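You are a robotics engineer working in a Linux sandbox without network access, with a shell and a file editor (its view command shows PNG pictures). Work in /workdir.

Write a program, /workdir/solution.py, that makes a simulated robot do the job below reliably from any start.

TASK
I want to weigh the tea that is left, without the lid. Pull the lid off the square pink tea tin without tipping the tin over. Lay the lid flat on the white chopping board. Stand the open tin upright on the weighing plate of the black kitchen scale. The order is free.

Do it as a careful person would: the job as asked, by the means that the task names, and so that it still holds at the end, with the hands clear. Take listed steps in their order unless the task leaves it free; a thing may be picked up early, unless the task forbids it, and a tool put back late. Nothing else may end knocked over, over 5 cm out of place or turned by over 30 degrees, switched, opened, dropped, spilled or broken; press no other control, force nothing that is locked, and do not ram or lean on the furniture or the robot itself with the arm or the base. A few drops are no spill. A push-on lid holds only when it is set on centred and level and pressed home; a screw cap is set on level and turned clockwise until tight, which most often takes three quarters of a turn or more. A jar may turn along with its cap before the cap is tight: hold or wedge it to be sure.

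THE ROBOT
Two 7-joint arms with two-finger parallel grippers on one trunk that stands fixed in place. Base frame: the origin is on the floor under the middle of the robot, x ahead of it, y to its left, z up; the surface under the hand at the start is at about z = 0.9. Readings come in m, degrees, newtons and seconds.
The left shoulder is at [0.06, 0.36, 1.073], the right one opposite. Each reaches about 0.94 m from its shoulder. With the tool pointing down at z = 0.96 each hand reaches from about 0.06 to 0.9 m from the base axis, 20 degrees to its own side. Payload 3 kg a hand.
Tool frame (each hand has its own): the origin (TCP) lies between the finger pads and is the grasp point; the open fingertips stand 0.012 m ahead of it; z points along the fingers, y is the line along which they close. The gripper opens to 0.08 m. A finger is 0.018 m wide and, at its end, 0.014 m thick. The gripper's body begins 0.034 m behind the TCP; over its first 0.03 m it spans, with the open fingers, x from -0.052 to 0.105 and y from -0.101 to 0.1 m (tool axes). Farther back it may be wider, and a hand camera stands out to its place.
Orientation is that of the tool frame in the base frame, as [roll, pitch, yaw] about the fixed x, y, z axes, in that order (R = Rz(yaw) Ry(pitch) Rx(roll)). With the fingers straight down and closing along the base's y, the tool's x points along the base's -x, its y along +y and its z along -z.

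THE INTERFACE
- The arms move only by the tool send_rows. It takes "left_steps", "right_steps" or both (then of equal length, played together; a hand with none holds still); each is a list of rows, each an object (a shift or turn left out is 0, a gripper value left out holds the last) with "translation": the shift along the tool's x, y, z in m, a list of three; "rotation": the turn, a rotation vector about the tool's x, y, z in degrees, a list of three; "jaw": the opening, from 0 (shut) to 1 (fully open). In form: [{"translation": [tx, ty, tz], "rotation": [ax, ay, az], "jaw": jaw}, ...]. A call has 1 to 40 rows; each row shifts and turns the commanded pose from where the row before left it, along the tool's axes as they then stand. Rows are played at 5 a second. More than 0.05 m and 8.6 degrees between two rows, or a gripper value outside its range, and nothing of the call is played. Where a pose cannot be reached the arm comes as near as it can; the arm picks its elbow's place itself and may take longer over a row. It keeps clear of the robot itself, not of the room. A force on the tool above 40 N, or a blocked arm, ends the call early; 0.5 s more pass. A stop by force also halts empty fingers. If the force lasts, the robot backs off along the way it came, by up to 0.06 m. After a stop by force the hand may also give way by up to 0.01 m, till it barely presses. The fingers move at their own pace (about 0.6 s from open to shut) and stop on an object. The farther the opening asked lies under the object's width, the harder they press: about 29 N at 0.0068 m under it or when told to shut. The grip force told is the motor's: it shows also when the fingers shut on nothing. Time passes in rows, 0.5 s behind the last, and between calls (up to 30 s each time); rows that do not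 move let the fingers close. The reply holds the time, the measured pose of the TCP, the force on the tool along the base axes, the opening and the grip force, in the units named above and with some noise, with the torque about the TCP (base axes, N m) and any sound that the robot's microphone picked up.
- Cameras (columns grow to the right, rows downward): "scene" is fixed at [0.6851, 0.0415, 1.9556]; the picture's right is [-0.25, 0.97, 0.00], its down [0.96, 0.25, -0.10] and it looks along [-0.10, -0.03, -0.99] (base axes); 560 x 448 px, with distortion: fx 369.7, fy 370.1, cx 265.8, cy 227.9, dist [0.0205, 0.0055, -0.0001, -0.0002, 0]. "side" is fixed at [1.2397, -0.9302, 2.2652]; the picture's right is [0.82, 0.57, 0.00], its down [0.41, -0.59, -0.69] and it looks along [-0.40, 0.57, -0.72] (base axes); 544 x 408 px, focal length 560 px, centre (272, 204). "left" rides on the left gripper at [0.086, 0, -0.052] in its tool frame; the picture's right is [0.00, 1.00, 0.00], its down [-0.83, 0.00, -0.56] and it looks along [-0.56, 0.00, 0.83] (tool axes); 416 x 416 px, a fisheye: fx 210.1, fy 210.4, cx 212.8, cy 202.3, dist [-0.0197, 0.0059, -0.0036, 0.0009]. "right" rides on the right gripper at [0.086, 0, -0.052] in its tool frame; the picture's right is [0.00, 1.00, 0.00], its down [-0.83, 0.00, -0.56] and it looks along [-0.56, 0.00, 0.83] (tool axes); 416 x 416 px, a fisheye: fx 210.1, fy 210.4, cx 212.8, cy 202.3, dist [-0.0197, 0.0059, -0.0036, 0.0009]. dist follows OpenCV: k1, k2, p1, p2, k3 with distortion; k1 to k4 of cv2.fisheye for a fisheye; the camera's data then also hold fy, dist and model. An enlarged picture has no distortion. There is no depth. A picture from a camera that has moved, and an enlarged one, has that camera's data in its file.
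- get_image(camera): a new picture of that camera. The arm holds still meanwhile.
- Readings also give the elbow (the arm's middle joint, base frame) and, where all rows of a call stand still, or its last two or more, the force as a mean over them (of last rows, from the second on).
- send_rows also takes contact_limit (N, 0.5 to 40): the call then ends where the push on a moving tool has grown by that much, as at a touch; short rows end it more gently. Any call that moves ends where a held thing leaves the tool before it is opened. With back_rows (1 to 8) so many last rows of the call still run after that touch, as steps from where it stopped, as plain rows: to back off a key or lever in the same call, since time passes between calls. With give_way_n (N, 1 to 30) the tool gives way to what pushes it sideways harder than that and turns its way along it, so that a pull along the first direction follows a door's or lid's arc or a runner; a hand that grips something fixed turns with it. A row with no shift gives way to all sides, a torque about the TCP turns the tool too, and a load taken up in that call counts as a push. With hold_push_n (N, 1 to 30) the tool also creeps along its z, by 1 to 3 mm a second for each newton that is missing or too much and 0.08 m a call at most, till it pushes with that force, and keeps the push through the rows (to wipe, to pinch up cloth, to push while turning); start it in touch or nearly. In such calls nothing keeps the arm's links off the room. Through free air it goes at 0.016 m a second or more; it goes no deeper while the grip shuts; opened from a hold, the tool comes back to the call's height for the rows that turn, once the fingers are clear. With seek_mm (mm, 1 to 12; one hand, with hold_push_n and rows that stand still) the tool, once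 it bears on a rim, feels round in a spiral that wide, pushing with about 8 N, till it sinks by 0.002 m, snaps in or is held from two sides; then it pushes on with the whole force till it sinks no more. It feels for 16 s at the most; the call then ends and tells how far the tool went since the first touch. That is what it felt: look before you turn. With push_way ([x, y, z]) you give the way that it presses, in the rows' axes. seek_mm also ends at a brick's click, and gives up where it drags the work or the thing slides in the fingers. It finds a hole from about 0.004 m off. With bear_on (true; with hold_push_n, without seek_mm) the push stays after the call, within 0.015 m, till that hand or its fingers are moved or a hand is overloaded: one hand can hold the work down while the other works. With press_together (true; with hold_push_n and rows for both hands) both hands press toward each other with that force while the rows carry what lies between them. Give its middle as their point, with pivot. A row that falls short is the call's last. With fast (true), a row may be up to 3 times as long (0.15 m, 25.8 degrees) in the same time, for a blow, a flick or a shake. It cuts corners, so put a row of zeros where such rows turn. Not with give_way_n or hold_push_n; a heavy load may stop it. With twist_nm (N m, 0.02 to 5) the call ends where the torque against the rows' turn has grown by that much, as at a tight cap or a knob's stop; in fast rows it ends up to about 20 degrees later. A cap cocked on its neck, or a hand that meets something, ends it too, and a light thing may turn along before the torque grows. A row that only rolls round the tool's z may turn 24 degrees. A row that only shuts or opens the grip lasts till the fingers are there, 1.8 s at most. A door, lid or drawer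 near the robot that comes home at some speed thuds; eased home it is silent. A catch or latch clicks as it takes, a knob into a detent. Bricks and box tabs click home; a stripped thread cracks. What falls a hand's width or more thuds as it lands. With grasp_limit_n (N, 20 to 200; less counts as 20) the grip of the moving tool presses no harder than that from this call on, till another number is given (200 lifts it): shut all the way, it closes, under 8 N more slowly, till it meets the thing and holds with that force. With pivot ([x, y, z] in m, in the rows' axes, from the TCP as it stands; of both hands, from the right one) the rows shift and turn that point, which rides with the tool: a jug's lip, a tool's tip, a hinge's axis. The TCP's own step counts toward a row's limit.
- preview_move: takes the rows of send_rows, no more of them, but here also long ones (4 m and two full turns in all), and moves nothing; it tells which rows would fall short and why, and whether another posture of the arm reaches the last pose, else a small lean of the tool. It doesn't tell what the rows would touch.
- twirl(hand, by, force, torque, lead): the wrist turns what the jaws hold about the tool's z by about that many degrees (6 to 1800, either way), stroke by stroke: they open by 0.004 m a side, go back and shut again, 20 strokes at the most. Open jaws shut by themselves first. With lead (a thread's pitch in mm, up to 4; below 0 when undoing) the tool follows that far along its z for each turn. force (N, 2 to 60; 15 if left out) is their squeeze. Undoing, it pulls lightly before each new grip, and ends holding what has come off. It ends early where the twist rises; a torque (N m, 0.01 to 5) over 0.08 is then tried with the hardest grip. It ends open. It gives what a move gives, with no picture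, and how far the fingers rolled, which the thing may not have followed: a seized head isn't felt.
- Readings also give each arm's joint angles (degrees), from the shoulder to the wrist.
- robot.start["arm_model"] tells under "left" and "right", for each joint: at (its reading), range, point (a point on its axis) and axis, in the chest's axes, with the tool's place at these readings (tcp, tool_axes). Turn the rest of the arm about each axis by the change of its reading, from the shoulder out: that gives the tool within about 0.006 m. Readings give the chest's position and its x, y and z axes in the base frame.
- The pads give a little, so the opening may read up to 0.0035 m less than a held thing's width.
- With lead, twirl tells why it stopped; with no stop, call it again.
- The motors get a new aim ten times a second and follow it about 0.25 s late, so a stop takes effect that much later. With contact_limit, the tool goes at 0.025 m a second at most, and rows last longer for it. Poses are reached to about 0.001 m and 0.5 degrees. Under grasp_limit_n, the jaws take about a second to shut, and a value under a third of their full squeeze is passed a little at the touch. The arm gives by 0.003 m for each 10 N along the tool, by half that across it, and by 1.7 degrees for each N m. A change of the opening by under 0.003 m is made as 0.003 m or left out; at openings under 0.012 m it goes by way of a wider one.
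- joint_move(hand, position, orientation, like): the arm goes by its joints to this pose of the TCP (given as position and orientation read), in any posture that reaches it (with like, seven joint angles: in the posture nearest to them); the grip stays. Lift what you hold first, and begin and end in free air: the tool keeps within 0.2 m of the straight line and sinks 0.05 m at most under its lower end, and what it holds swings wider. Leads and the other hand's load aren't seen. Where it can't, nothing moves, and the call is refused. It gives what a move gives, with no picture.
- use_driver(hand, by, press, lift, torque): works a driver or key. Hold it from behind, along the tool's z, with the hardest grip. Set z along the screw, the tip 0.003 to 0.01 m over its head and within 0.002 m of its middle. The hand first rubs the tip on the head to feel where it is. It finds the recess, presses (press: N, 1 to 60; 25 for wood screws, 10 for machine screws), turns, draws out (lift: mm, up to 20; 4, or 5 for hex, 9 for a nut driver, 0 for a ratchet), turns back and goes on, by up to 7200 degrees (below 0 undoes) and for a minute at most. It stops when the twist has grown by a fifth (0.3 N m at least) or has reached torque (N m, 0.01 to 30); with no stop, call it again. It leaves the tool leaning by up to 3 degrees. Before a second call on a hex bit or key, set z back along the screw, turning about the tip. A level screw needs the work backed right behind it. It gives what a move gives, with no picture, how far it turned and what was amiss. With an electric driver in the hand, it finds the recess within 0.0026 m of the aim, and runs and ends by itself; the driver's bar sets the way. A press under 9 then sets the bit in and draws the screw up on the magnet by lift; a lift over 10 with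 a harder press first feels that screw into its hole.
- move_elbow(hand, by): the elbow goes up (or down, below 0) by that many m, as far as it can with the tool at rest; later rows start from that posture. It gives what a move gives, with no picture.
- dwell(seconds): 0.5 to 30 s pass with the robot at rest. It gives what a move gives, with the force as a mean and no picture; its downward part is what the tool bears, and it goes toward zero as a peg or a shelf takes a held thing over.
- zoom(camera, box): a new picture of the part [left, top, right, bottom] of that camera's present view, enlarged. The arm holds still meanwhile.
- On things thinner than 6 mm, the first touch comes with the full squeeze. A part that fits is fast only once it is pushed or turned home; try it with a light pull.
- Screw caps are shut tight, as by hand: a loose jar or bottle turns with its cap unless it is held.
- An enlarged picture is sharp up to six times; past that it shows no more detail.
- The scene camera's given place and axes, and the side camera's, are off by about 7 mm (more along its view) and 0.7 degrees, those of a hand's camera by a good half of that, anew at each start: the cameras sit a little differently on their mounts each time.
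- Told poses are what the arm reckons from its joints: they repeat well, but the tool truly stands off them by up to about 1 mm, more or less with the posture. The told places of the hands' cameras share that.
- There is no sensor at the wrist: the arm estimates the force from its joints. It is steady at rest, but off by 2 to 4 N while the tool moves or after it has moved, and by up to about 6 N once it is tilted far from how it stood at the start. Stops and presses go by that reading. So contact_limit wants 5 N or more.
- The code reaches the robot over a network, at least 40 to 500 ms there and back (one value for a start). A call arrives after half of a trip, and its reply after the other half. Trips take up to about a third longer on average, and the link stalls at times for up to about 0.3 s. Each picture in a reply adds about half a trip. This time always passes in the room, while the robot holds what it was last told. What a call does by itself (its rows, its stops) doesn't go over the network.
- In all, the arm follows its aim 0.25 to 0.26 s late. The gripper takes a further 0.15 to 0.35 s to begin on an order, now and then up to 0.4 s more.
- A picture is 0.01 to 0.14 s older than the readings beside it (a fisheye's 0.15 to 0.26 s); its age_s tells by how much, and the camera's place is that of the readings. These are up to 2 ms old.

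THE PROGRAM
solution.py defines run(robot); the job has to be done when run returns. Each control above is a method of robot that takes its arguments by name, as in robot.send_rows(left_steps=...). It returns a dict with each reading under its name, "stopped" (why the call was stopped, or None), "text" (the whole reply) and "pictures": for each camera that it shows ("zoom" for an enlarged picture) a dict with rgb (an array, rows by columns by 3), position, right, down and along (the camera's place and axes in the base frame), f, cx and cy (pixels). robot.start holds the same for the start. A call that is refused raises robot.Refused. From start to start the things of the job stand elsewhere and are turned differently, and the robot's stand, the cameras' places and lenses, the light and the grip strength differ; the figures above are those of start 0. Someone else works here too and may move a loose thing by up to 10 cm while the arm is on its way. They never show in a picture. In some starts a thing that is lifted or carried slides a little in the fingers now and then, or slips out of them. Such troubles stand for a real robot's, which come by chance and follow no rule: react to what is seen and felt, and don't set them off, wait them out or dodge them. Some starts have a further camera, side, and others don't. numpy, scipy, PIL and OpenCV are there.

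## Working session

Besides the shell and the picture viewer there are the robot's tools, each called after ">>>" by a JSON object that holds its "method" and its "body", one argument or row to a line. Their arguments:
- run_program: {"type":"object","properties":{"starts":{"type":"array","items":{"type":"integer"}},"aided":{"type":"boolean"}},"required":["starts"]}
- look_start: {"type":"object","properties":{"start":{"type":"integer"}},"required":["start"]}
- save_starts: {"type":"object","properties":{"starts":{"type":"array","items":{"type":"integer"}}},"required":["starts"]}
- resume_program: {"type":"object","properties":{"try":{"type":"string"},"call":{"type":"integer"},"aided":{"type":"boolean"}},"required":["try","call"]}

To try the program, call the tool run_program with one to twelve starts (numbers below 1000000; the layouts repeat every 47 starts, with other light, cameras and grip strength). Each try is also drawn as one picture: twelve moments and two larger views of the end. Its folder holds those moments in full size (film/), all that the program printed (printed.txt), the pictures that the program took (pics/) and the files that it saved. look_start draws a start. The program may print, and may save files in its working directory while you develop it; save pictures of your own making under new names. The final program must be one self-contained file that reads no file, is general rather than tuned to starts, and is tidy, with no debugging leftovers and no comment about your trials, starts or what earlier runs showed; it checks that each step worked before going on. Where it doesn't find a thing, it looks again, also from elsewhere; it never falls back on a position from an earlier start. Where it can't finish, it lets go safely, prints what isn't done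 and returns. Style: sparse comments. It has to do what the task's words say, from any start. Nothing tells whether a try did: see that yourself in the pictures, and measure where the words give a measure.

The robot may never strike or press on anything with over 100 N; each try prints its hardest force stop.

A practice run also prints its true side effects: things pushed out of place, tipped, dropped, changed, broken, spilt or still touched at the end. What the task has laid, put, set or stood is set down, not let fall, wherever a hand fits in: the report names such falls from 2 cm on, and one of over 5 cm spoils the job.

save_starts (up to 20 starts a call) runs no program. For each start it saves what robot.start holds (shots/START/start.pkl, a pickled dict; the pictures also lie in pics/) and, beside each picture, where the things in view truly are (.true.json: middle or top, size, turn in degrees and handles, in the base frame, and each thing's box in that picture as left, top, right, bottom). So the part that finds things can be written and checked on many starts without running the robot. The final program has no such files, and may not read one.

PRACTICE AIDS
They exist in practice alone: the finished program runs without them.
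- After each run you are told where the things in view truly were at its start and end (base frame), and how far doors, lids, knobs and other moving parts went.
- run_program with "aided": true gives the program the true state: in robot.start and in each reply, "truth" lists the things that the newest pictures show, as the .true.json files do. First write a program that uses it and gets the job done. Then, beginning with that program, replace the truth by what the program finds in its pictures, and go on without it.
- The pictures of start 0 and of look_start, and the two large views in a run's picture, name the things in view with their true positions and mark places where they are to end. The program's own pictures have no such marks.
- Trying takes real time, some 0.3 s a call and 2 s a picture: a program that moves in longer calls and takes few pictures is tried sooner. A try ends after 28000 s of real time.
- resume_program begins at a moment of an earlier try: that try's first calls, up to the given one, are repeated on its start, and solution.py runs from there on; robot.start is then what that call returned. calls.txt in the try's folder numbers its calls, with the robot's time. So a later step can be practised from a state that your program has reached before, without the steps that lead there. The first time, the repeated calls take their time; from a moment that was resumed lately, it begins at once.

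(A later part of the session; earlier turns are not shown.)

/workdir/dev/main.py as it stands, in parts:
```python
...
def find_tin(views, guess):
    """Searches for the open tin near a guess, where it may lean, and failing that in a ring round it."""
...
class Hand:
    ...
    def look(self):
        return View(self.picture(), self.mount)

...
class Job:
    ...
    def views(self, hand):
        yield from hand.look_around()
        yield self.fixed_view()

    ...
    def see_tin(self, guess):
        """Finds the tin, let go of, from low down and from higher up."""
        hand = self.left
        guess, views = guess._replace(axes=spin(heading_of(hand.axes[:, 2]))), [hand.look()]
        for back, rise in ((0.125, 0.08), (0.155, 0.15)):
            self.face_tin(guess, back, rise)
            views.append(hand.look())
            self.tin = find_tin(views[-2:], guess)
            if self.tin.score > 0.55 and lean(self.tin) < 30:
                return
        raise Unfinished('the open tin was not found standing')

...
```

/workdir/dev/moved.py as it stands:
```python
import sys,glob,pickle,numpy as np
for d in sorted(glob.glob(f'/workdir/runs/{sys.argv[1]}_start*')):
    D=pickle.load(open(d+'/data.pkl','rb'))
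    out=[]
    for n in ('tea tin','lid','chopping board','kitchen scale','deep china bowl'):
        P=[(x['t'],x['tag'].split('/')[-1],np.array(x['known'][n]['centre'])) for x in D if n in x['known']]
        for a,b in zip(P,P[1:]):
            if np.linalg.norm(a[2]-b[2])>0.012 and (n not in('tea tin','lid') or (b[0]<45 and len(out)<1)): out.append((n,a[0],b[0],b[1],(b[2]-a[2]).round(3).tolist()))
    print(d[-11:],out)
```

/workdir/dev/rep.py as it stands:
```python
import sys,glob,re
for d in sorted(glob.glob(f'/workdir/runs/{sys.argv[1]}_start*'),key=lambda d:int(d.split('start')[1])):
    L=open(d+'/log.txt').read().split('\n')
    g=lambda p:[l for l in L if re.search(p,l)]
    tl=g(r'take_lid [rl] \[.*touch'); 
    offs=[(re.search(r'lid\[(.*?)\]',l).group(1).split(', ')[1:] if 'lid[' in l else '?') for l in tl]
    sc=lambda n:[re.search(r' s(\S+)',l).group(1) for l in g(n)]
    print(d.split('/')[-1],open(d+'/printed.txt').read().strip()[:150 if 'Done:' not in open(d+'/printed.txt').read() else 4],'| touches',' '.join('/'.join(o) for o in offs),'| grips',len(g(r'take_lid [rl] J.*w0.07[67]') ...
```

```bash
cd /workdir; python3 dev/rep.py 020; python3 dev/moved.py 020; for s in 95 102; do echo == $s; grep -A16 -E 'INJECTED belief' runs/020_start$s/log.txt | cut -c1-150; done; grep -c retake_tin/grip_tin runs/020_*/log.txt; grep -h -B1 -E 'retake_tin/face_tin' -A1 runs/020_*/log.txt | grep fit_tin | awk '{print $7}' | sort | uniq -c | tr '\n' ' '
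```

```text
020_start95 Done | touches -0.5/18.5 1.1/18.5 | grips 2 lidslips 0 regrips 2 
   board 0.98 0.98 0.97 0.98 0.98 0.98 0.95 scale 0.85 0.87 0.90 0.73 0.77 0.64 0.59 0.62 0.74 mount 869 1089 minfit -0.04 stops []
020_start99 Done | touches -0.8/21.1 -0.8/21.6 0.0/18.6 | grips 2 lidslips 0 regrips 2 
   board 0.97 0.97 0.98 0.97 0.98 0.98 0.95 scale 0.91 0.93 0.75 0.83 0.82 0.66 0.69 0.68 0.81 mount 1016 888 minfit 0.11 stops []
020_start102 Done | touches -1.6/20.9 -2.7/21.3 -1.1/18.5 -1.3/18.3 -0.5/18.4 -0.8/18.9 0.8/19.4 | grips 3 lidslips 2 regrips 3 
   board 0.94 0.94 0.95 0.91 0.92 0.94 0.94 0.96 scale 0.93 0.93 0.85 0.79 0.77 0.71 0.78 mount 720 816 minfit 0.07 stops []
020_start104 Done | touches -0.8/21.1 1.4/21.1 -0.6/18.5 | grips 2 lidslips 0 regrips 2 
   board 0.99 0.98 0.98 0.96 0.98 0.98 0.99 scale 0.93 0.92 0.91 0.78 0.77 0.67 0.69 0.63 0.79 mount 936 1053 minfit 0.02 stops []
20_start102 []
20_start104 []
020_start95 []
020_start99 []
== 95
INJECTED belief [0.033, 0.089, 0.0]
104.0 _moved/retake_tin/face_tin l [0.6028, 0.0345, 1.0507] w0.0801  
    fit_tin #15 [0.594, -0.095, 0.898] lean4 s0.16 err[26.6, 93.4, -1.9]
106.1 retake_tin/see_tin/face_tin l [0.6032, 0.0359, 1.0507] w0.0801  
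    fit_tin #17 [0.574, -0.189, 0.906] lean12 s0.54 err[4.3, 14.1, 5.2]
    fit_tin #17 [0.703, -0.119, 0.912] lean3 s0.38 err[134.8, 69.6, 12.1]
    fit_tin #17 [0.642, -0.097, 0.91] lean0 s0.36 err[72.7, 93.4, 10.7]
    fit_tin #17 [0.575, -0.065, 0.932] lean2 s0.46 err[3.3, 126.3, 31.8]
    fit_tin #17 [0.566, -0.066, 0.92] lean3 s0.47 err[-3.0, 122.0, 20.7]
    fit_tin #17 [0.577, -0.17, 0.91] lean2 s0.57 err[7.0, 18.7, 9.8]
    fit_tin #17 [0.57, -0.19, 0.899] lean2 s0.74 err[1.0, -0.9, -1.0]
    fit_tin #17 [0.57, -0.19, 0.899] lean2 s0.75 err[0.9, -0.8, -0.8]
    fit_tin #17 [0.578, -0.17, 0.91] lean5 s0.43 err[7.6, 25.5, 10.6]
    fit_tin #17 [0.569, -0.191, 0.897] lean3 s0.77 err[0.2, -2.6, -3.0]
121.0 _moved/retake_tin/face_tin l [0.575, -0.0594, 1.0515] w0.0801  
    fit_tin #18 [0.57, -0.19, 0.896] lean2 s0.82 err[0.8, -0.9, -3.3]
123.3 _moved/retake_tin/face_tin l [0.5745, -0.0845, 1.0113] w0.0801  
== 102
INJECTED belief [-0.089, 0.032, 0.0]
155.6 _moved/retake_tin/face_tin l [0.5203, -0.0243, 1.051] w0.08  
    fit_tin #19 [0.531, -0.152, 0.898] lean3 s0.07 err[-80.7, 36.2, -1.7]
158.0 retake_tin/see_tin/face_tin l [0.5204, -0.022, 1.0509] w0.08  
    fit_tin #21 [0.529, -0.201, 0.901] lean13 s0.37 err[-78.9, 2.0, -0.4]
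    fit_tin #21 [0.614, -0.19, 0.898] lean2 s0.76 err[2.0, -1.5, -1.9]
    fit_tin #21 [0.613, -0.191, 0.899] lean1 s0.68 err[1.4, -0.1, -0.3]
    fit_tin #21 [0.468, -0.052, 0.927] lean2 s0.30 err[-143.8, 140.6, 27.5]
    fit_tin #21 [0.47, -0.09, 0.923] lean2 s0.31 err[-143.4, 101.1, 23.7]
    fit_tin #21 [0.472, -0.11, 0.923] lean3 s0.26 err[-142.1, 82.4, 23.4]
    fit_tin #21 [0.536, -0.191, 0.9] lean2 s0.28 err[-74.3, -0.4, -0.1]
    fit_tin #21 [0.613, -0.186, 0.907] lean4 s0.54 err[-3.5, 5.7, 7.1]
    fit_tin #21 [0.616, -0.191, 0.898] lean3 s0.76 err[3.3, -2.8, -2.2]
    fit_tin #21 [0.615, -0.191, 0.896] lean3 s0.80 err[2.7, -3.0, -3.9]
173.4 _moved/retake_tin/face_tin l [0.604, -0.0599, 1.0509] w0.08  
    fit_tin #22 [0.613, -0.192, 0.896] lean2 s0.84 err[1.2, -3.3, -3.9]
175.9 _moved/retake_tin/face_tin l [0.6067, -0.0849, 1.0107] w0.08  
runs/020_start102/log.txt:6
runs/020_start104/log.txt:4
runs/020_start95/log.txt:4
runs/020_start99/log.txt:4
      1 s0.07       1 s0.16       1 s0.18       1 s0.32       1 s0.49       1 s0.64       1 s0.71       1 s0.73       2 s0.75       1 s0.76       1 s0.77       1 s0.78       2 s0.79       7 s0.80       4 s0.81       6 s0.82       3 s0.83       3 s0.84       4 s0.85       1 s0.86       3 s0.87       3 s0.88       1 s0.90 
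```

```bash
cd /workdir; grep -B3 -A3 -E 'fit_tin.* s0.(49|64) ' runs/020_*/log.txt | grep -B3 -A3 -E 'retake_tin/face_tin' | cut -c6-170 | head -40; grep -E 'stands' runs/020_*/log.txt | grep -v '/face_tin\|tin_stands' | cut -c6-60 | tr '\n' ' '; awk 'length>120' dev/main.py; python3 -m pyflakes dev/main.py 2>&1 | head
```

```text
020_start104/log.txt-131.1 _moved/retake_tin/face_tin l [0.5645, -0.0947, 1.0107] w0.0801  
020_start104/log.txt-    fit_tin #21 [0.568, -0.199, 0.893] lean1 s0.73 err[-1.2, -8.2, -6.2]
020_start104/log.txt-133.0 _moved/retake_tin/face_tin l [0.5649, -0.1154, 0.9707] w0.0801  
020_start104/log.txt:    fit_tin #22 [0.567, -0.199, 0.896] lean1 s0.64 err[-1.7, -8.5, -4.0]
020_start104/log.txt-134.7 _moved/retake_tin/face_tin l [0.5642, -0.1504, 0.9712] w0.0801 tea tin[-15.1, -5.2, 40.6]t0  
020_start104/log.txt:    fit_tin #23 [0.563, -0.197, 0.893] lean1 s0.49 err[-6.0, -7.4, -6.7]
020_start104/log.txt-137.3 retake_tin/see_tin/face_tin l [0.5646, -0.0687, 1.0506] w0.0801  
020_start104/log.txt-    fit_tin #25 [0.568, -0.189, 0.9] lean1 s0.85 err[-0.9, 0.8, 0.5]
020_start104/log.txt-140.8 _moved/retake_tin/face_tin l [0.5698, -0.0556, 1.0511] w0.0801  
020_start102/log.txt:stands True 020_start102/log.txt:stands True 020_start102/log.txt:stands True 020_start104/log.txt:stands True 020_start104/log.txt:stands True 020_start104/log.txt:stands True 020_start95/log.txt:stands True 020_start95/log.txt:stands True 020_start95/log.txt:stands True 020_start99/log.txt:stands True 020_start99/log.txt:stands True 020_start99/log.txt:stands True 
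python3.13: No module named pyflakes
```

View /workdir/runs/020_start102/film.png

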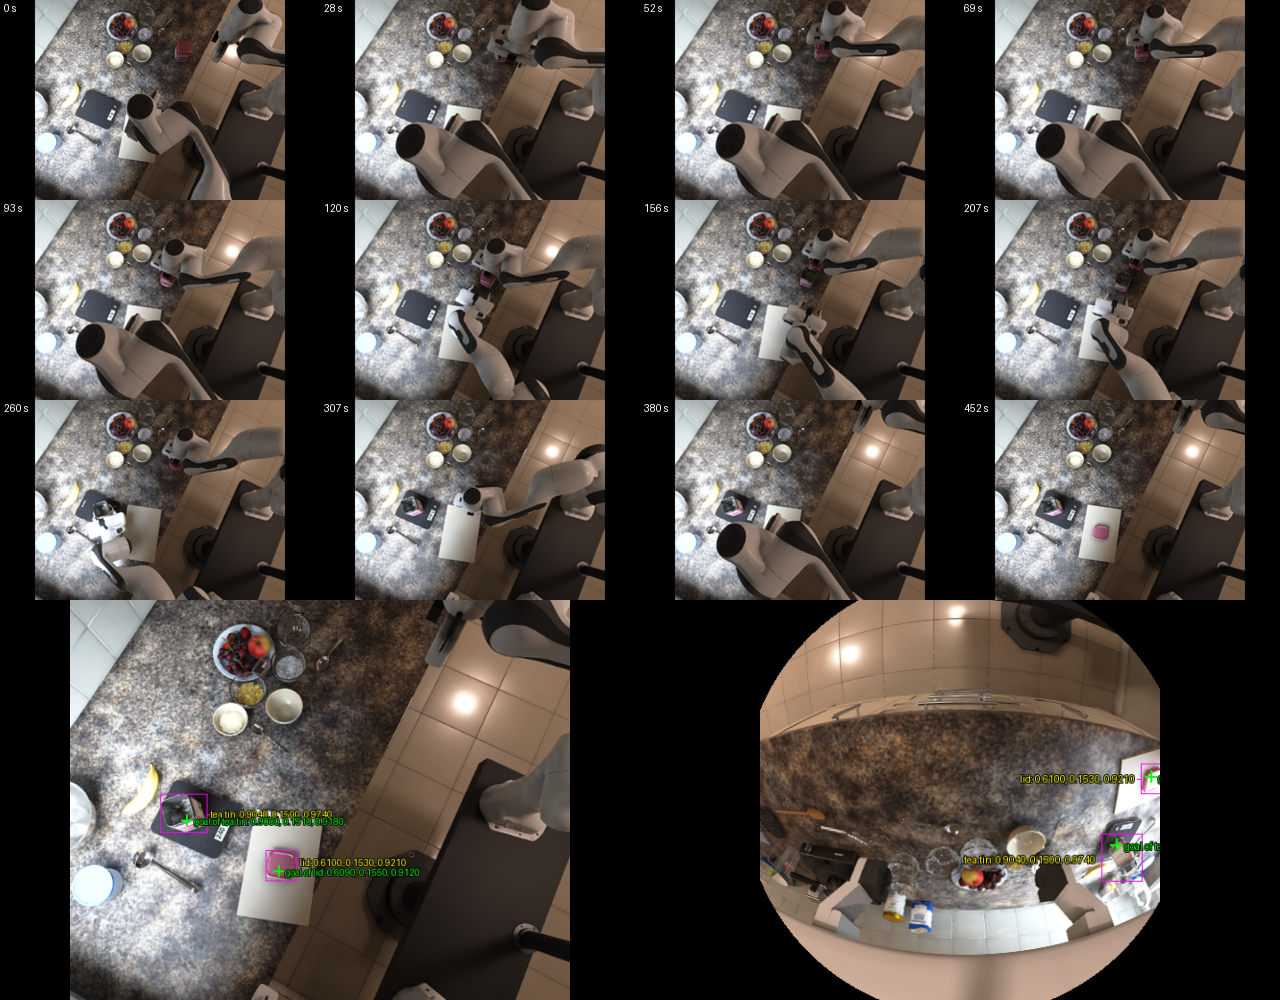

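```bash
cd /workdir/dev; python3 - <<'E'
s=open('main.py').read()
a='''            views.append(hand.look())
            self.tin = find_tin(views[-2:], guess)
'''
b='''            views.append(hand.look())
            if np.linalg.norm(views[-1].place - views[-2].place) < 0.04:
                continue
            self.tin = find_tin(views[-2:], guess)
'''
assert s.count(a)==1
s=s.replace(a,b)
a='''"""Finds the tin, let go of, from low down and from higher up."""'''
b='''"""Finds the tin, let go of, in two views from different heights."""'''
assert s.count(a)==1
s=s.replace(a,b)
open('main.py','w').write(s)
import ast,re
t=ast.parse(s)
names=[n.name for n in ast.walk(t) if isinstance(n,(ast.FunctionDef,ast.ClassDef))]+re.findall(r'\b[A-Z][A-Z_]+\b',s)
print([n for n in set(names) if len(re.findall(r'\b'+n+r'\b',s))<2])
E
cp main.py ../solution.py; cd ..; python3 -c "import solution"; rm -rf __pycache__; md5sum solution.py
```

```text
['INTER_LINEAR', 'TM_CCOEFF_NORMED']
c4f582d892a5333ce00c878db011baf2  solution.py
```

>>> {"method": "run_program", "body": {
  "starts": [20,21,22,23,24,25],
  "aided": false
}}

```text
start 20: the program ran to its end; ended at 226 s after 143 calls; force stops 0; side effects: none; picture: runs/021_start20/film.png
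truly, at the start (base frame, m): tea tin middle [0.512, -0.376, 0.956], turned 50.0 degrees; lid middle [0.512, -0.376, 1.007], turned 50.0 degrees; chopping board top [0.539, -0.014, 0.912], turned -76.0 degrees; kitchen scale pan top [0.858, 0.201, 0.918], turned -86.0 degrees; spoon middle [0.732, -0.465, 0.909], turned 85.0 degrees; chopping board middle [0.539, -0.014, 0.906], turned -76.0 degrees; kitchen scale tare button middle [0.758, 0.139, 0.919], slid to -0.0 (shut 0.0, open 0.002); glass sugar bowl middle [0.82, -0.338, 0.926], turned -90.0 degrees; fluted glass bowl middle [0.859, -0.443, 0.928], turned -90.0 degrees; kitchen scale middle [0.84, 0.2, 0.909], turned -86.0 degrees; teaspoon middle [0.768, -0.115, 0.907], turned -10.0 degrees
truly, at the end (base frame, m): tea tin middle [0.857, 0.198, 0.974], turned 140.0 degrees; lid middle [0.542, -0.015, 0.921], turned 104.0 degrees; chopping board top [0.539, -0.014, 0.912], turned -76.0 degrees; kitchen scale pan top [0.858, 0.201, 0.918], turned -86.0 degrees; spoon middle [0.732, -0.465, 0.909], turned 85.0 degrees
truly, parts that move: kitchen scale tare button slides from 0 (shut) to 2 (open) mm: -0 at the start, -0 to -0 on the way, -0 at the end; top counter drawer slides from 0 (shut) to 475 (open) mm: 0 at the start, 0 to 0 on the way, 0 at the end
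Done: the open tin stands on the scale and the lid lies on the board.

start 21: the program ran to its end; ended at 261 s after 175 calls; force stops 0; side effects: none; picture: runs/021_start21/film.png
truly, at the start (base frame, m): tea tin middle [0.623, -0.316, 0.956], turned 92.0 degrees; lid middle [0.623, -0.316, 1.007], turned 92.0 degrees; chopping board top [0.557, 0.106, 0.912], turned 86.0 degrees; kitchen scale pan top [0.858, 0.201, 0.918], turned -86.0 degrees; chopping board middle [0.557, 0.106, 0.906], turned 86.0 degrees; spoon middle [0.732, -0.465, 0.909], turned 85.0 degrees; deep china bowl middle [0.768, -0.212, 0.926], turned -90.0 degrees; kitchen scale tare button middle [0.758, 0.139, 0.919], slid to -0.0 (shut 0.0, open 0.002); glass sugar bowl middle [0.82, -0.339, 0.926], turned -90.0 degrees; top counter drawer middle [0.682, -0.4, 0.771], slid to 0.0 (shut 0.0, open 0.475); teaspoon middle [0.768, -0.115, 0.907], turned -10.0 degrees
truly, at the end (base frame, m): tea tin middle [0.855, 0.2, 0.974], turned 140.0 degrees; lid middle [0.558, 0.106, 0.921], turned 86.0 degrees; chopping board top [0.557, 0.106, 0.912], turned 86.0 degrees; kitchen scale pan top [0.858, 0.201, 0.918], turned -86.0 degrees; spoon middle [0.732, -0.465, 0.909], turned 85.0 degrees
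truly, parts that move: kitchen scale tare button slides from 0 (shut) to 2 (open) mm: -0 at the start, -0 to -0 on the way, -0 at the end; top counter drawer slides from 0 (shut) to 475 (open) mm: 0 at the start, 0 to 0 on the way, 0 at the end
Done: the open tin stands on the scale and the lid lies on the board.

start 22: the program ran to its end; ended at 223 s after 136 calls; force stops 0; side effects: none; picture: runs/021_start22/film.png
truly, at the start (base frame, m): tea tin middle [0.559, -0.131, 0.956], turned -107.0 degrees; lid middle [0.559, -0.131, 1.007], turned -107.0 degrees; chopping board top [0.553, 0.249, 0.912], turned 93.0 degrees; kitchen scale pan top [0.858, 0.201, 0.918], turned -86.0 degrees; chopping board middle [0.553, 0.249, 0.906], turned 93.0 degrees; deep china bowl middle [0.768, -0.212, 0.926], turned -90.0 degrees; kitchen scale tare button middle [0.758, 0.139, 0.919], slid to -0.0 (shut 0.0, open 0.002); spoon middle [0.732, -0.465, 0.909], turned 85.0 degrees; teaspoon middle [0.768, -0.115, 0.907], turned -10.0 degrees; glass sugar bowl middle [0.82, -0.339, 0.926], turned -90.0 degrees; kitchen scale middle [0.84, 0.2, 0.909], turned -86.0 degrees; smoked glass bowl middle [0.889, -0.209, 0.926], turned -90.0 degrees; saffron box lid middle [0.897, -0.299, 0.93], turned -92.0 degrees; saffron box middle [0.896, -0.298, 0.925], turned -92.0 degrees; ladle middle [0.83, 0.365, 0.93], turned -2.0 degrees
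truly, at the end (base frame, m): tea tin middle [0.854, 0.198, 0.974], turned -43.0 degrees; lid middle [0.554, 0.214, 0.921], turned -87.0 degrees; chopping board top [0.553, 0.249, 0.912], turned 93.0 degrees; kitchen scale pan top [0.858, 0.201, 0.918], turned -86.0 degrees; chopping board middle [0.553, 0.249, 0.906], turned 93.0 degrees; spoon middle [0.732, -0.465, 0.909], turned 85.0 degrees
truly, parts that move: kitchen scale tare button slides from 0 (shut) to 2 (open) mm: -0 at the start, -0 to -0 on the way, -0 at the end; top counter drawer slides from 0 (shut) to 475 (open) mm: 0 at the start, 0 to 0 on the way, 0 at the end; second counter drawer slides from 0 (shut) to 475 (open) mm: 0 at the start, 0 to 0 on the way, 0 at the end; baking cupboard door turns from 0 (shut) to 108 (open) degrees: 0 at the start, 0 to 0 on the way, 0 at the end
Done: the open tin stands on the scale and the lid lies on the board.

start 23: the program ran to its end; ended at 283 s after 155 calls; force stops 0; side effects: none; picture: runs/021_start23/film.png
truly, at the start (base frame, m): tea tin middle [0.502, -0.36, 0.956], turned 49.0 degrees; lid middle [0.502, -0.36, 1.007], turned 49.0 degrees; chopping board top [0.607, 0.073, 0.912], turned -90.0 degrees; kitchen scale pan top [0.858, 0.151, 0.918], turned -86.0 degrees; spoon middle [0.732, -0.515, 0.909], turned 85.0 degrees; deep china bowl middle [0.768, -0.262, 0.926], turned -90.0 degrees; chopping board middle [0.607, 0.073, 0.906], turned -90.0 degrees; glass sugar bowl middle [0.82, -0.388, 0.926], turned -90.0 degrees; kitchen scale tare button middle [0.758, 0.089, 0.919], slid to -0.0 (shut 0.0, open 0.002); fluted glass bowl middle [0.859, -0.493, 0.928], turned -90.0 degrees; top counter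 drawer middle [0.682, -0.45, 0.771], slid to 0.0 (shut 0.0, open 0.475); teaspoon middle [0.768, -0.165, 0.907], turned -10.0 degrees; saffron box lid middle [0.897, -0.349, 0.93], turned -92.0 degrees; saffron box middle [0.896, -0.348, 0.925], turned -92.0 degrees; smoked glass bowl middle [0.889, -0.258, 0.926], turned -90.0 degrees; apple middle [0.93, -0.402, 0.944], turned -90.0 degrees
truly, at the end (base frame, m): tea tin middle [0.855, 0.149, 0.974], turned 140.0 degrees; lid middle [0.607, 0.071, 0.921], turned 90.0 degrees; chopping board top [0.607, 0.073, 0.912], turned -90.0 degrees; kitchen scale pan top [0.858, 0.151, 0.918], turned -86.0 degrees; spoon middle [0.732, -0.515, 0.909], turned 85.0 degrees
truly, parts that move: kitchen scale tare button slides from 0 (shut) to 2 (open) mm: -0 at the start, -0 to -0 on the way, -0 at the end; top counter drawer slides from 0 (shut) to 475 (open) mm: 0 at the start, 0 to 0 on the way, 0 at the end
Done: the open tin stands on the scale and the lid lies on the board.

start 24: the program ran to its end; ended at 236 s after 138 calls; force stops 0; side effects: none; picture: runs/021_start24/film.png
truly, at the start (base frame, m): tea tin middle [0.606, -0.265, 0.956], turned -55.0 degrees; lid middle [0.606, -0.265, 1.007], turned -55.0 degrees; chopping board top [0.55, 0.189, 0.912], turned -99.0 degrees; kitchen scale pan top [0.858, 0.201, 0.918], turned -86.0 degrees; chopping board middle [0.55, 0.189, 0.906], turned -99.0 degrees; kitchen scale tare button middle [0.758, 0.139, 0.919], slid to -0.0 (shut 0.0, open 0.002); deep china bowl middle [0.768, -0.212, 0.926], turned -90.0 degrees; kitchen scale middle [0.84, 0.2, 0.909], turned -86.0 degrees; glass sugar bowl middle [0.82, -0.338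, 0.926], turned -90.0 degrees; spoon middle [0.732, -0.465, 0.909], turned 85.0 degrees; teaspoon middle [0.768, -0.115, 0.907], turned -10.0 degrees; ladle middle [0.83, 0.365, 0.93], turned -2.0 degrees; saffron box lid middle [0.897, -0.299, 0.93], turned -92.0 degrees; smoked glass bowl middle [0.889, -0.208, 0.926], turned -90.0 degrees; saffron box middle [0.896, -0.298, 0.925], turned -92.0 degrees; fluted glass bowl middle [0.859, -0.443, 0.928], turned -90.0 degrees
truly, at the end (base frame, m): tea tin middle [0.855, 0.199, 0.974], turned -40.0 degrees; lid middle [0.551, 0.189, 0.921], turned -99.0 degrees; chopping board top [0.55, 0.189, 0.912], turned -99.0 degrees; kitchen scale pan top [0.858, 0.201, 0.918], turned -86.0 degrees; spoon middle [0.732, -0.465, 0.909], turned 85.0 degrees; chopping board middle [0.55, 0.189, 0.906], turned -99.0 degrees
truly, parts that move: kitchen scale tare button slides from 0 (shut) to 2 (open) mm: -0 at the start, -0 to -0 on the way, -0 at the end
Done: the open tin stands on the scale and the lid lies on the board.

start 25: the program ran to its end; ended at 224 s after 146 calls; force stops 0; side effects: none; picture: runs/021_start25/film.png
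truly, at the start (base frame, m): tea tin middle [0.581, -0.12, 0.956], turned 177.0 degrees; lid middle [0.581, -0.12, 1.007], turned 177.0 degrees; chopping board top [0.58, 0.12, 0.912], turned -90.0 degrees; kitchen scale pan top [0.858, 0.201, 0.918], turned -86.0 degrees; chopping board middle [0.58, 0.12, 0.906], turned -90.0 degrees; kitchen scale tare button middle [0.758, 0.139, 0.919], slid to -0.0 (shut 0.0, open 0.002); kitchen scale middle [0.84, 0.2, 0.909], turned -86.0 degrees; deep china bowl middle [0.768, -0.212, 0.926], turned -90.0 degrees; spoon middle [0.732, -0.465, 0.909], turned 85.0 degrees; ladle middle [0.83, 0.365, 0.93], turned -2.0 degrees; teaspoon middle [0.768, -0.115, 0.907], turned -10.0 degrees; glass sugar bowl middle [0.82, -0.339, 0.926], turned -90.0 degrees
truly, at the end (base frame, m): tea tin middle [0.853, 0.197, 0.974], turned -130.0 degrees; lid middle [0.576, 0.117, 0.921], turned -179.0 degrees; chopping board top [0.58, 0.12, 0.912], turned -90.0 degrees; kitchen scale pan top [0.858, 0.201, 0.918], turned -86.0 degrees; spoon middle [0.732, -0.465, 0.909], turned 85.0 degrees
truly, parts that move: kitchen scale tare button slides from 0 (shut) to 2 (open) mm: -0 at the start, -0 to -0 on the way, -0 at the end; top counter drawer slides from 0 (shut) to 475 (open) mm: 0 at the start, 0 to 0 on the way, 0 at the end
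Done: the open tin stands on the scale and the lid lies on the board.
```

```bash
cd /workdir; ls runs/021_start20 runs/021_start20/film; cat runs/021_start23/calls.txt | awk '{print $4}' | sort | uniq -c; cat > dev/ends.py <<'E'
import sys,glob,cv2,numpy as np
ims=[]
for p in sys.argv[1:]:
    for d in sorted(glob.glob(f'/workdir/runs/{p}_start*'),key=lambda d:int(d.split('start')[1])):
        im=cv2.imread(d+'/film.png')[600:1000,70:570].copy()
        cv2.putText(im,d.split('/')[-1],(5,18),0,0.6,(0,255,255),2); ims.append(im)
while len(ims)%3: ims.append(np.zeros_like(ims[0]))
cv2.imwrite('/workdir/dev/c.png',np.vstack([np.hstack(ims[i:i+3]) for i in range(0,len(ims),3)]))
E
python3 dev/ends.py 021
```

```text
runs/021_start20:
calls.txt
film
film.png
pics
printed.txt
solution.py

runs/021_start20/film:
00_0s.png
01_19s.png
02_33s.png
03_52s.png
04_73s.png
05_92s.png
06_102s.png
07_122s.png
08_146s.png
09_175s.png
10_198s.png
11_226s.png
     44 get_image
    111 send_rows
```

View /workdir/dev/c.png

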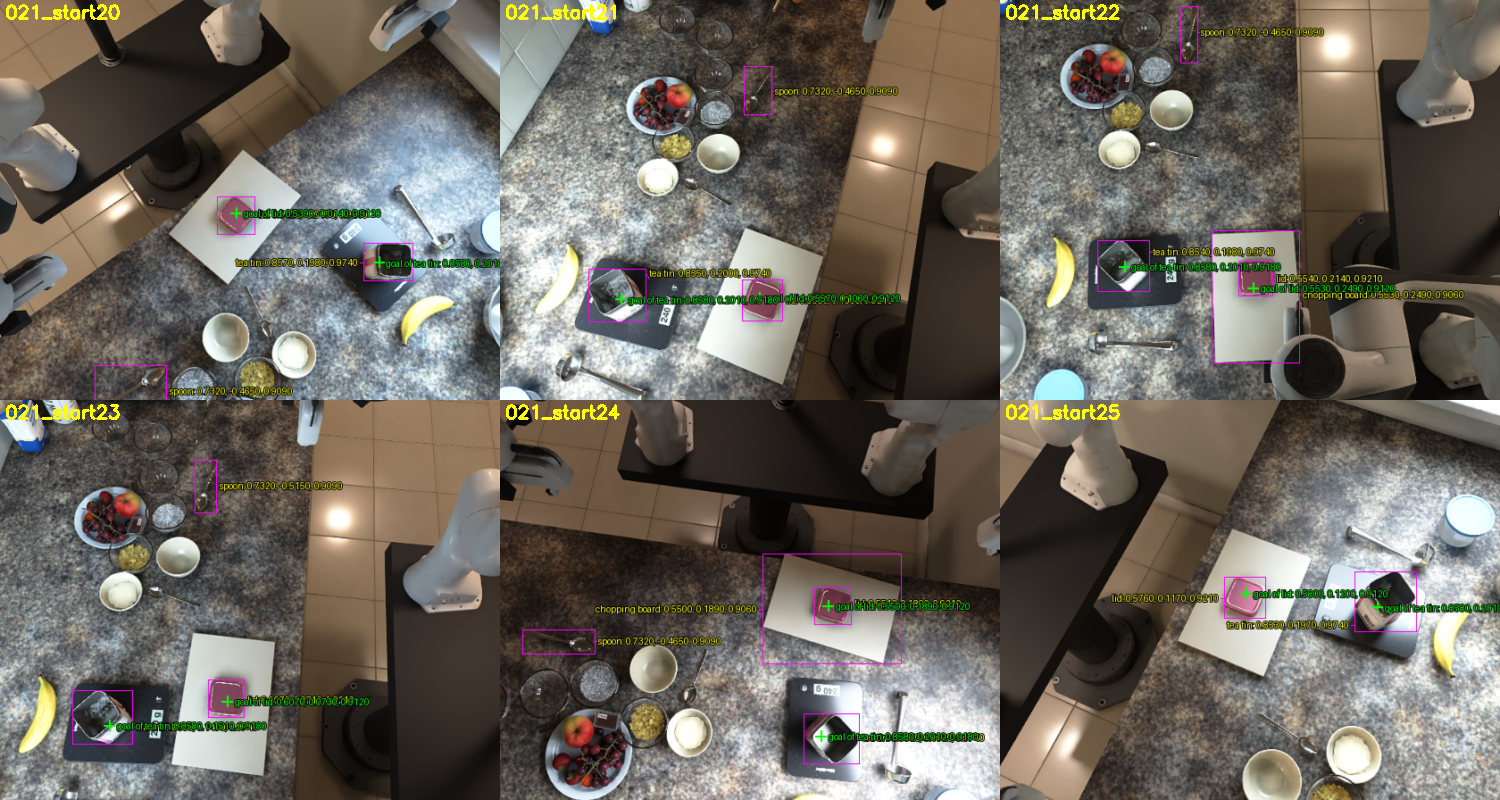

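>>> {"method": "run_program", "body": {
  "starts": [26,27,28,29,30,31,32,33,34,35],
  "aided": false
}}

```text
start 26: the program ran to its end; ended at 195 s after 119 calls; force stops 0; side effects: none; picture: runs/022_start26/film.png
truly, at the start (base frame, m): tea tin middle [0.448, -0.188, 0.956], turned -33.0 degrees; lid middle [0.448, -0.188, 1.007], turned -33.0 degrees; chopping board top [0.464, 0.314, 0.912], turned 89.0 degrees; kitchen scale pan top [0.808, 0.251, 0.918], turned -86.0 degrees; chopping board middle [0.464, 0.314, 0.906], turned 89.0 degrees; deep china bowl middle [0.718, -0.162, 0.926], turned -90.0 degrees; kitchen scale tare button middle [0.708, 0.189, 0.919], slid to -0.0 (shut 0.0, open 0.002); spoon middle [0.682, -0.415, 0.909], turned 85.0 degrees; glass sugar bowl middle [0.77, -0.289, 0.926], turned -90.0 degrees; teaspoon middle [0.718, -0.065, 0.907], turned -10.0 degrees; saffron box lid middle [0.847, -0.249, 0.93], turned -92.0 degrees; kitchen scale middle [0.79, 0.25, 0.909], turned -86.0 degrees; smoked glass bowl middle [0.839, -0.159, 0.926], turned -90.0 degrees; saffron box middle [0.846, -0.248, 0.925], turned -92.0 degrees; fluted glass bowl middle [0.809, -0.394, 0.928], turned -90.0 degrees
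truly, at the end (base frame, m): tea tin middle [0.809, 0.239, 0.974], turned 50.0 degrees; lid middle [0.462, 0.278, 0.921], turned 0.0 degrees; chopping board top [0.464, 0.314, 0.912], turned 89.0 degrees; kitchen scale pan top [0.808, 0.251, 0.918], turned -86.0 degrees; chopping board middle [0.464, 0.314, 0.906], turned 89.0 degrees; spoon middle [0.682, -0.415, 0.909], turned 85.0 degrees; glass sugar bowl middle [0.77, -0.289, 0.926], turned -90.0 degrees; fluted glass bowl middle [0.809, -0.394, 0.928], turned -90.0 degrees
truly, parts that move: kitchen scale tare button slides from 0 (shut) to 2 (open) mm: -0 at the start, -0 to -0 on the way, -0 at the end; top counter drawer slides from 0 (shut) to 475 (open) mm: 0 at the start, 0 to 0 on the way, 0 at the end; second counter drawer slides from 0 (shut) to 475 (open) mm: 0 at the start, 0 to 0 on the way, 0 at the end; baking cupboard door turns from 0 (shut) to 108 (open) degrees: 0 at the start, 0 to 0 on the way, 0 at the end
Done: the open tin stands on the scale and the lid lies on the board.

start 27: the program ran to its end; ended at 285 s after 178 calls; force stops 0; side effects: none; picture: runs/022_start27/film.png
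truly, at the start (base frame, m): tea tin middle [0.499, -0.309, 0.956], turned 83.0 degrees; lid middle [0.499, -0.309, 1.007], turned 83.0 degrees; chopping board top [0.534, 0.003, 0.912], turned 77.0 degrees; kitchen scale pan top [0.858, 0.151, 0.918], turned -86.0 degrees; chopping board middle [0.534, 0.003, 0.906], turned 77.0 degrees; kitchen scale tare button middle [0.758, 0.089, 0.919], slid to -0.0 (shut 0.0, open 0.002); deep china bowl middle [0.768, -0.262, 0.926], turned -90.0 degrees; spoon middle [0.732, -0.515, 0.909], turned 85.0 degrees; glass sugar bowl middle [0.82, -0.388, 0.926], turned -90.0 degrees; kitchen scale middle [0.84, 0.15, 0.909], turned -86.0 degrees; teaspoon middle [0.768, -0.165, 0.907], turned -10.0 degrees
truly, at the end (base frame, m): tea tin middle [0.851, 0.149, 0.974], turned 140.0 degrees; lid middle [0.534, 0.003, 0.921], turned 78.0 degrees; chopping board top [0.534, 0.003, 0.912], turned 77.0 degrees; kitchen scale pan top [0.858, 0.151, 0.918], turned -86.0 degrees; spoon middle [0.732, -0.515, 0.909], turned 85.0 degrees
truly, parts that move: kitchen scale tare button slides from 0 (shut) to 2 (open) mm: -0 at the start, -0 to -0 on the way, -0 at the end
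Done: the open tin stands on the scale and the lid lies on the board.

start 28: the program ran to its end; ended at 180 s after 119 calls; force stops 0; side effects: none; picture: runs/022_start28/film.png
truly, at the start (base frame, m): tea tin middle [0.59, -0.349, 0.956], turned -123.0 degrees; lid middle [0.59, -0.349, 1.007], turned -123.0 degrees; chopping board top [0.536, 0.11, 0.912], turned -101.0 degrees; kitchen scale pan top [0.808, 0.201, 0.918], turned -86.0 degrees; chopping board middle [0.536, 0.11, 0.906], turned -101.0 degrees; kitchen scale tare button middle [0.708, 0.139, 0.919], slid to -0.0 (shut 0.0, open 0.002); spoon middle [0.682, -0.465, 0.909], turned 85.0 degrees; teaspoon middle [0.718, -0.115, 0.907], turned -10.0 degrees; glass sugar bowl middle [0.77, -0.339, 0.926], turned -90.0 degrees; deep china bowl middle [0.718, -0.212, 0.926], turned -90.0 degrees; kitchen scale middle [0.79, 0.2, 0.909], turned -86.0 degrees; fluted glass bowl middle [0.809, -0.444, 0.928], turned -90.0 degrees
truly, at the end (base frame, m): tea tin middle [0.805, 0.198, 0.974], turned -40.0 degrees; lid middle [0.541, 0.123, 0.921], turned -101.0 degrees; chopping board top [0.536, 0.11, 0.912], turned -101.0 degrees; kitchen scale pan top [0.808, 0.201, 0.918], turned -86.0 degrees; spoon middle [0.682, -0.465, 0.909], turned 85.0 degrees; glass sugar bowl middle [0.77, -0.339, 0.926], turned -90.0 degrees; fluted glass bowl middle [0.809, -0.444, 0.928], turned -90.0 degrees
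truly, parts that move: kitchen scale tare button slides from 0 (shut) to 2 (open) mm: -0 at the start, -0 to -0 on the way, -0 at the end; top counter drawer slides from 0 (shut) to 475 (open) mm: 0 at the start, 0 to 0 on the way, 0 at the end; second counter drawer slides from 0 (shut) to 475 (open) mm: 0 at the start, 0 to 0 on the way, 0 at the end
Done: the open tin stands on the scale and the lid lies on the board.

start 29: the program ran to its end; ended at 353 s after 188 calls; force stops 0; side effects: none; picture: runs/022_start29/film.png
truly, at the start (base frame, m): tea tin middle [0.517, -0.381, 0.956], turned -18.0 degrees; lid middle [0.517, -0.381, 1.007], turned -18.0 degrees; chopping board top [0.546, 0.315, 0.912], turned 97.0 degrees; kitchen scale pan top [0.858, 0.201, 0.918], turned -86.0 degrees; spoon middle [0.732, -0.465, 0.909], turned 85.0 degrees; glass sugar bowl middle [0.82, -0.338, 0.926], turned -90.0 degrees; deep china bowl middle [0.768, -0.212, 0.926], turned -90.0 degrees; chopping board middle [0.546, 0.315, 0.906], turned 97.0 degrees; fluted glass bowl middle [0.859, -0.443, 0.928], turned -90.0 degrees; kitchen scale tare button middle [0.758, 0.139, 0.919], slid to -0.0 (shut 0.0, open 0.002); saffron box lid middle [0.897, -0.299, 0.93], turned -92.0 degrees; saffron box middle [0.896, -0.298, 0.925], turned -92.0 degrees
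truly, at the end (base frame, m): tea tin middle [0.858, 0.199, 0.974], turned 50.0 degrees; lid middle [0.545, 0.318, 0.921], turned 6.0 degrees; chopping board top [0.546, 0.315, 0.912], turned 97.0 degrees; kitchen scale pan top [0.858, 0.201, 0.918], turned -86.0 degrees; chopping board middle [0.546, 0.315, 0.906], turned 97.0 degrees; spoon middle [0.732, -0.465, 0.909], turned 85.0 degrees
truly, parts that move: kitchen scale tare button slides from 0 (shut) to 2 (open) mm: -0 at the start, -0 to -0 on the way, -0 at the end; top counter drawer slides from 0 (shut) to 475 (open) mm: 0 at the start, 0 to 0 on the way, 0 at the end
Done: the open tin stands on the scale and the lid lies on the board.

start 30: the program ran to its end; ended at 26 s after 17 calls; force stops 0; side effects: none; picture: runs/022_start30/film.png
truly, at the start (base frame, m): tea tin middle [0.615, 0.087, 0.956], turned -35.0 degrees; lid middle [0.615, 0.087, 1.007], turned -35.0 degrees; chopping board top [0.326, 0.462, 0.912], turned 42.0 degrees; kitchen scale pan top [0.464, 0.749, 0.918], turned -41.0 degrees; kitchen scale tare button middle [0.437, 0.635, 0.919], slid to -0.0 (shut 0.0, open 0.002); chopping board middle [0.326, 0.462, 0.906], turned 42.0 degrees; kitchen scale middle [0.452, 0.736, 0.909], turned -41.0 degrees; teaspoon middle [0.624, 0.462, 0.907], turned 35.0 degrees; cream china bowl middle [0.708, 0.558, 0.919], turned -45.0 degrees; deep china bowl middle [0.693, 0.393, 0.926], turned -45.0 degrees; smoked glass bowl middle [0.776, 0.481, 0.926], turned -45.0 degrees; ladle middle [0.328, 0.845, 0.93], turned 43.0 degrees
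truly, at the end (base frame, m): tea tin middle [0.615, 0.087, 0.956], turned -35.0 degrees; lid middle [0.615, 0.087, 1.007], turned -35.0 degrees; chopping board top [0.326, 0.462, 0.912], turned 42.0 degrees; kitchen scale pan top [0.464, 0.749, 0.918], turned -41.0 degrees; teaspoon middle [0.624, 0.462, 0.907], turned 35.0 degrees; deep china bowl middle [0.693, 0.393, 0.926], turned -45.0 degrees; chopping board middle [0.326, 0.462, 0.906], turned 42.0 degrees; kitchen scale tare button middle [0.437, 0.635, 0.919], slid to -0.0 (shut 0.0, open 0.002); cream china bowl middle [0.708, 0.558, 0.919], turned -45.0 degrees; smoked glass bowl middle [0.776, 0.481, 0.926], turned -45.0 degrees
truly, parts that move: kitchen scale tare button slides from 0 (shut) to 2 (open) mm: -0 at the start, -0 to -0 on the way, -0 at the end
Not done: pulling the lid off, and so laying it on the board and weighing the tin; the chopping board was not found.

start 31: the program ran to its end; ended at 205 s after 134 calls; force stops 0; side effects: none; picture: runs/022_start31/film.png
truly, at the start (base frame, m): tea tin middle [0.592, -0.274, 0.956], turned -129.0 degrees; lid middle [0.592, -0.274, 1.007], turned -129.0 degrees; chopping board top [0.52, 0.032, 0.912], turned -96.0 degrees; kitchen scale pan top [0.858, 0.151, 0.918], turned -86.0 degrees; chopping board middle [0.52, 0.032, 0.906], turned -96.0 degrees; kitchen scale tare button middle [0.758, 0.089, 0.919], slid to -0.0 (shut 0.0, open 0.002); kitchen scale middle [0.84, 0.15, 0.909], turned -86.0 degrees; deep china bowl middle [0.768, -0.262, 0.926], turned -90.0 degrees; spoon middle [0.732, -0.515, 0.909], turned 85.0 degrees
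truly, at the end (base frame, m): tea tin middle [0.856, 0.15, 0.974], turned -40.0 degrees; lid middle [0.521, 0.033, 0.921], turned -95.0 degrees; chopping board top [0.52, 0.032, 0.912], turned -96.0 degrees; kitchen scale pan top [0.858, 0.151, 0.918], turned -86.0 degrees; spoon middle [0.732, -0.515, 0.909], turned 85.0 degrees
truly, parts that move: kitchen scale tare button slides from 0 (shut) to 2 (open) mm: -0 at the start, -0 to -0 on the way, -0 at the end; top counter drawer slides from 0 (shut) to 475 (open) mm: 0 at the start, 0 to 0 on the way, 0 at the end
Done: the open tin stands on the scale and the lid lies on the board.

start 32: the program ran to its end; ended at 56 s after 41 calls; force stops 0; side effects: none; picture: runs/022_start32/film.png
truly, at the start (base frame, m): tea tin middle [0.727, 0.017, 0.956], turned 94.0 degrees; lid middle [0.727, 0.017, 1.007], turned 94.0 degrees; chopping board top [0.559, 0.186, 0.912], turned -2.0 degrees; kitchen scale pan top [0.858, 0.201, 0.918], turned -86.0 degrees; chopping board middle [0.559, 0.186, 0.906], turned -2.0 degrees; kitchen scale tare button middle [0.758, 0.139, 0.919], slid to -0.0 (shut 0.0, open 0.002); deep china bowl middle [0.768, -0.212, 0.926], turned -90.0 degrees; kitchen scale middle [0.84, 0.2, 0.909], turned -86.0 degrees; teaspoon middle [0.768, -0.115, 0.907], turned -10.0 degrees; ladle middle [0.83, 0.365, 0.93], turned -2.0 degrees; glass sugar bowl middle [0.82, -0.339, 0.926], turned -90.0 degrees
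truly, at the end (base frame, m): tea tin middle [0.727, 0.017, 0.956], turned 94.0 degrees; lid middle [0.727, 0.017, 1.007], turned 94.0 degrees; chopping board top [0.559, 0.186, 0.912], turned -2.0 degrees; kitchen scale pan top [0.858, 0.201, 0.918], turned -86.0 degrees; spoon middle [0.732, -0.465, 0.909], turned 85.0 degrees; chopping board middle [0.559, 0.186, 0.906], turned -2.0 degrees
truly, parts that move: kitchen scale tare button slides from 0 (shut) to 2 (open) mm: -0 at the start, -0 to -0 on the way, -0 at the end; top counter drawer slides from 0 (shut) to 475 (open) mm: 0 at the start, 0 to 0 on the way, 0 at the end
Not done: pulling the lid off, and so laying it on the board and weighing the tin; the lid was not found.

start 33: the program ran to its end; ended at 293 s after 184 calls; force stops 0; side effects: none; picture: runs/022_start33/film.png
truly, at the start (base frame, m): tea tin middle [0.586, -0.129, 0.956], turned 27.0 degrees; lid middle [0.586, -0.129, 1.007], turned 27.0 degrees; chopping board top [0.541, 0.148, 0.912], turned -95.0 degrees; kitchen scale pan top [0.858, 0.201, 0.918], turned -86.0 degrees; chopping board middle [0.541, 0.148, 0.906], turned -95.0 degrees; deep china bowl middle [0.768, -0.212, 0.926], turned -90.0 degrees; kitchen scale tare button middle [0.758, 0.139, 0.919], slid to -0.0 (shut 0.0, open 0.002); spoon middle [0.732, -0.465, 0.909], turned 85.0 degrees; glass sugar bowl middle [0.82, -0.339, 0.926], turned -90.0 degrees; teaspoon middle [0.768, -0.115, 0.907], turned -10.0 degrees; smoked glass bowl middle [0.889, -0.209, 0.926], turned -90.0 degrees; kitchen scale middle [0.84, 0.2, 0.909], turned -86.0 degrees; saffron box lid middle [0.897, -0.299, 0.93], turned -92.0 degrees; fluted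 glass bowl middle [0.859, -0.444, 0.928], turned -90.0 degrees; top counter drawer middle [0.682, -0.4, 0.771], slid to 0.0 (shut 0.0, open 0.475); cream china bowl middle [0.895, -0.107, 0.919], turned -90.0 degrees
truly, at the end (base frame, m): tea tin middle [0.855, 0.196, 0.974], turned 50.0 degrees; lid middle [0.539, 0.15, 0.921], turned -6.0 degrees; chopping board top [0.541, 0.148, 0.912], turned -95.0 degrees; kitchen scale pan top [0.858, 0.201, 0.918], turned -86.0 degrees; spoon middle [0.732, -0.465, 0.909], turned 85.0 degrees; chopping board middle [0.541, 0.148, 0.906], turned -95.0 degrees
truly, parts that move: kitchen scale tare button slides from 0 (shut) to 2 (open) mm: -0 at the start, -0 to -0 on the way, -0 at the end; top counter drawer slides from 0 (shut) to 475 (open) mm: 0 at the start, 0 to 0 on the way, 0 at the end
Done: the open tin stands on the scale and the lid lies on the board.

start 34: the program ran to its end; ended at 326 s after 202 calls; force stops 1, the hardest at 40 N; side effects: none; picture: runs/022_start34/film.png
truly, at the start (base frame, m): tea tin middle [0.486, -0.297, 0.956], turned -146.0 degrees; lid middle [0.486, -0.297, 1.007], turned -146.0 degrees; chopping board top [0.571, 0.109, 0.912], turned -86.0 degrees; kitchen scale pan top [0.858, 0.201, 0.918], turned -86.0 degrees; chopping board middle [0.571, 0.109, 0.906], turned -86.0 degrees; kitchen scale tare button middle [0.758, 0.139, 0.919], slid to -0.0 (shut 0.0, open 0.002); kitchen scale middle [0.84, 0.2, 0.909], turned -86.0 degrees; teaspoon middle [0.768, -0.115, 0.907], turned -10.0 degrees
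truly, at the end (base frame, m): tea tin middle [0.854, 0.194, 0.974], turned -130.0 degrees; lid middle [0.571, 0.022, 0.921], turned -178.0 degrees; chopping board top [0.571, 0.109, 0.912], turned -86.0 degrees; kitchen scale pan top [0.858, 0.201, 0.918], turned -86.0 degrees; spoon middle [0.732, -0.465, 0.909], turned 85.0 degrees
truly, parts that move: kitchen scale tare button slides from 0 (shut) to 2 (open) mm: -0 at the start, -0 to -0 on the way, -0 at the end; top counter drawer slides from 0 (shut) to 475 (open) mm: 0 at the start, 0 to 0 on the way, 0 at the end; second counter drawer slides from 0 (shut) to 475 (open) mm: 0 at the start, 0 to 0 on the way, 0 at the end
Done: the open tin stands on the scale and the lid lies on the board.

start 35: the program ran to its end; ended at 308 s after 213 calls; force stops 0; side effects: none; picture: runs/022_start35/film.png
truly, at the start (base frame, m): tea tin middle [0.587, -0.359, 0.956], turned 48.0 degrees; lid middle [0.587, -0.359, 1.007], turned 48.0 degrees; chopping board top [0.517, 0.167, 0.912], turned -93.0 degrees; kitchen scale pan top [0.858, 0.201, 0.918], turned -86.0 degrees; chopping board middle [0.517, 0.167, 0.906], turned -93.0 degrees; spoon middle [0.732, -0.465, 0.909], turned 85.0 degrees; deep china bowl middle [0.768, -0.212, 0.926], turned -90.0 degrees; glass sugar bowl middle [0.82, -0.338, 0.926], turned -90.0 degrees; kitchen scale tare button middle [0.758, 0.139, 0.919], slid to -0.0 (shut 0.0, open 0.002); fluted glass bowl middle [0.859, -0.443, 0.928], turned -90.0 degrees; teaspoon middle [0.768, -0.115, 0.907], turned -10.0 degrees; saffron box lid middle [0.897, -0.299, 0.93], turned -92.0 degrees; saffron box middle [0.896, -0.298, 0.925], turned -92.0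 degrees; top counter drawer middle [0.682, -0.4, 0.771], slid to 0.0 (shut 0.0, open 0.475); smoked glass bowl middle [0.889, -0.208, 0.926], turned -90.0 degrees
truly, at the end (base frame, m): tea tin middle [0.856, 0.198, 0.974], turned 140.0 degrees; lid middle [0.519, 0.118, 0.921], turned 88.0 degrees; chopping board top [0.517, 0.167, 0.912], turned -93.0 degrees; kitchen scale pan top [0.858, 0.201, 0.918], turned -86.0 degrees; spoon middle [0.732, -0.465, 0.909], turned 85.0 degrees; chopping board middle [0.517, 0.167, 0.906], turned -93.0 degrees
truly, parts that move: kitchen scale tare button slides from 0 (shut) to 2 (open) mm: -0 at the start, -0 to -0 on the way, -0 at the end; top counter drawer slides from 0 (shut) to 475 (open) mm: 0 at the start, 0 to 0 on the way, 0 at the end
Done: the open tin stands on the scale and the lid lies on the board.
```

```bash
cd /workdir; ls runs/022_start30/pics runs/022_start32/pics | tr '\n' ' '; python3 - <<'E'
import cv2,numpy as np,glob
rows=[]
for s in (30,32):
    d=f'/workdir/runs/022_start{s}'
    f=cv2.imread(sorted(glob.glob(d+'/film/*'))[0]); print(f.shape)
    im=cv2.imread(d+'/film.png')[600:1000]
    rows.append(im)
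cv2.imwrite('/workdir/dev/c.png',np.vstack(rows))
E
```

```text
runs/022_start30/pics: 000_left.json 000_left.png 000_right.json 000_right.png 000_scene.json 000_scene.png 000_side.json 000_side.png 002_left.json 002_left.png 005_left.json 005_left.png 007_left.json 007_left.png 010_left.json 010_left.png 012_left.json 012_left.png 015_left.json 015_left.png 016_scene.json 016_scene.png  runs/022_start32/pics: 000_left.json 000_left.png 000_right.json 000_right.png 000_scene.json 000_scene.png 000_side.json 000_side.png 002_left.json 002_left.png 005_left.json 005_left.png 007_left.json 007_left.png 010_left.json 010_left.png 012_right.json 012_right.png 015_right.json 015_right.png 017_right.json 017_right.png 020_right.json 020_right.png 022_right.json 022_right.png 025_right.json 025_right.png 028_right.json 028_right.png 031_right.json 031_right.png 034_right.json 034_right.png 036_right.json 036_right.png 040_right.json 040_right.png 043_right.json 043_right.png 044_scene.json 044_scene.png (400, 640, 3)
(400, 640, 3)
```

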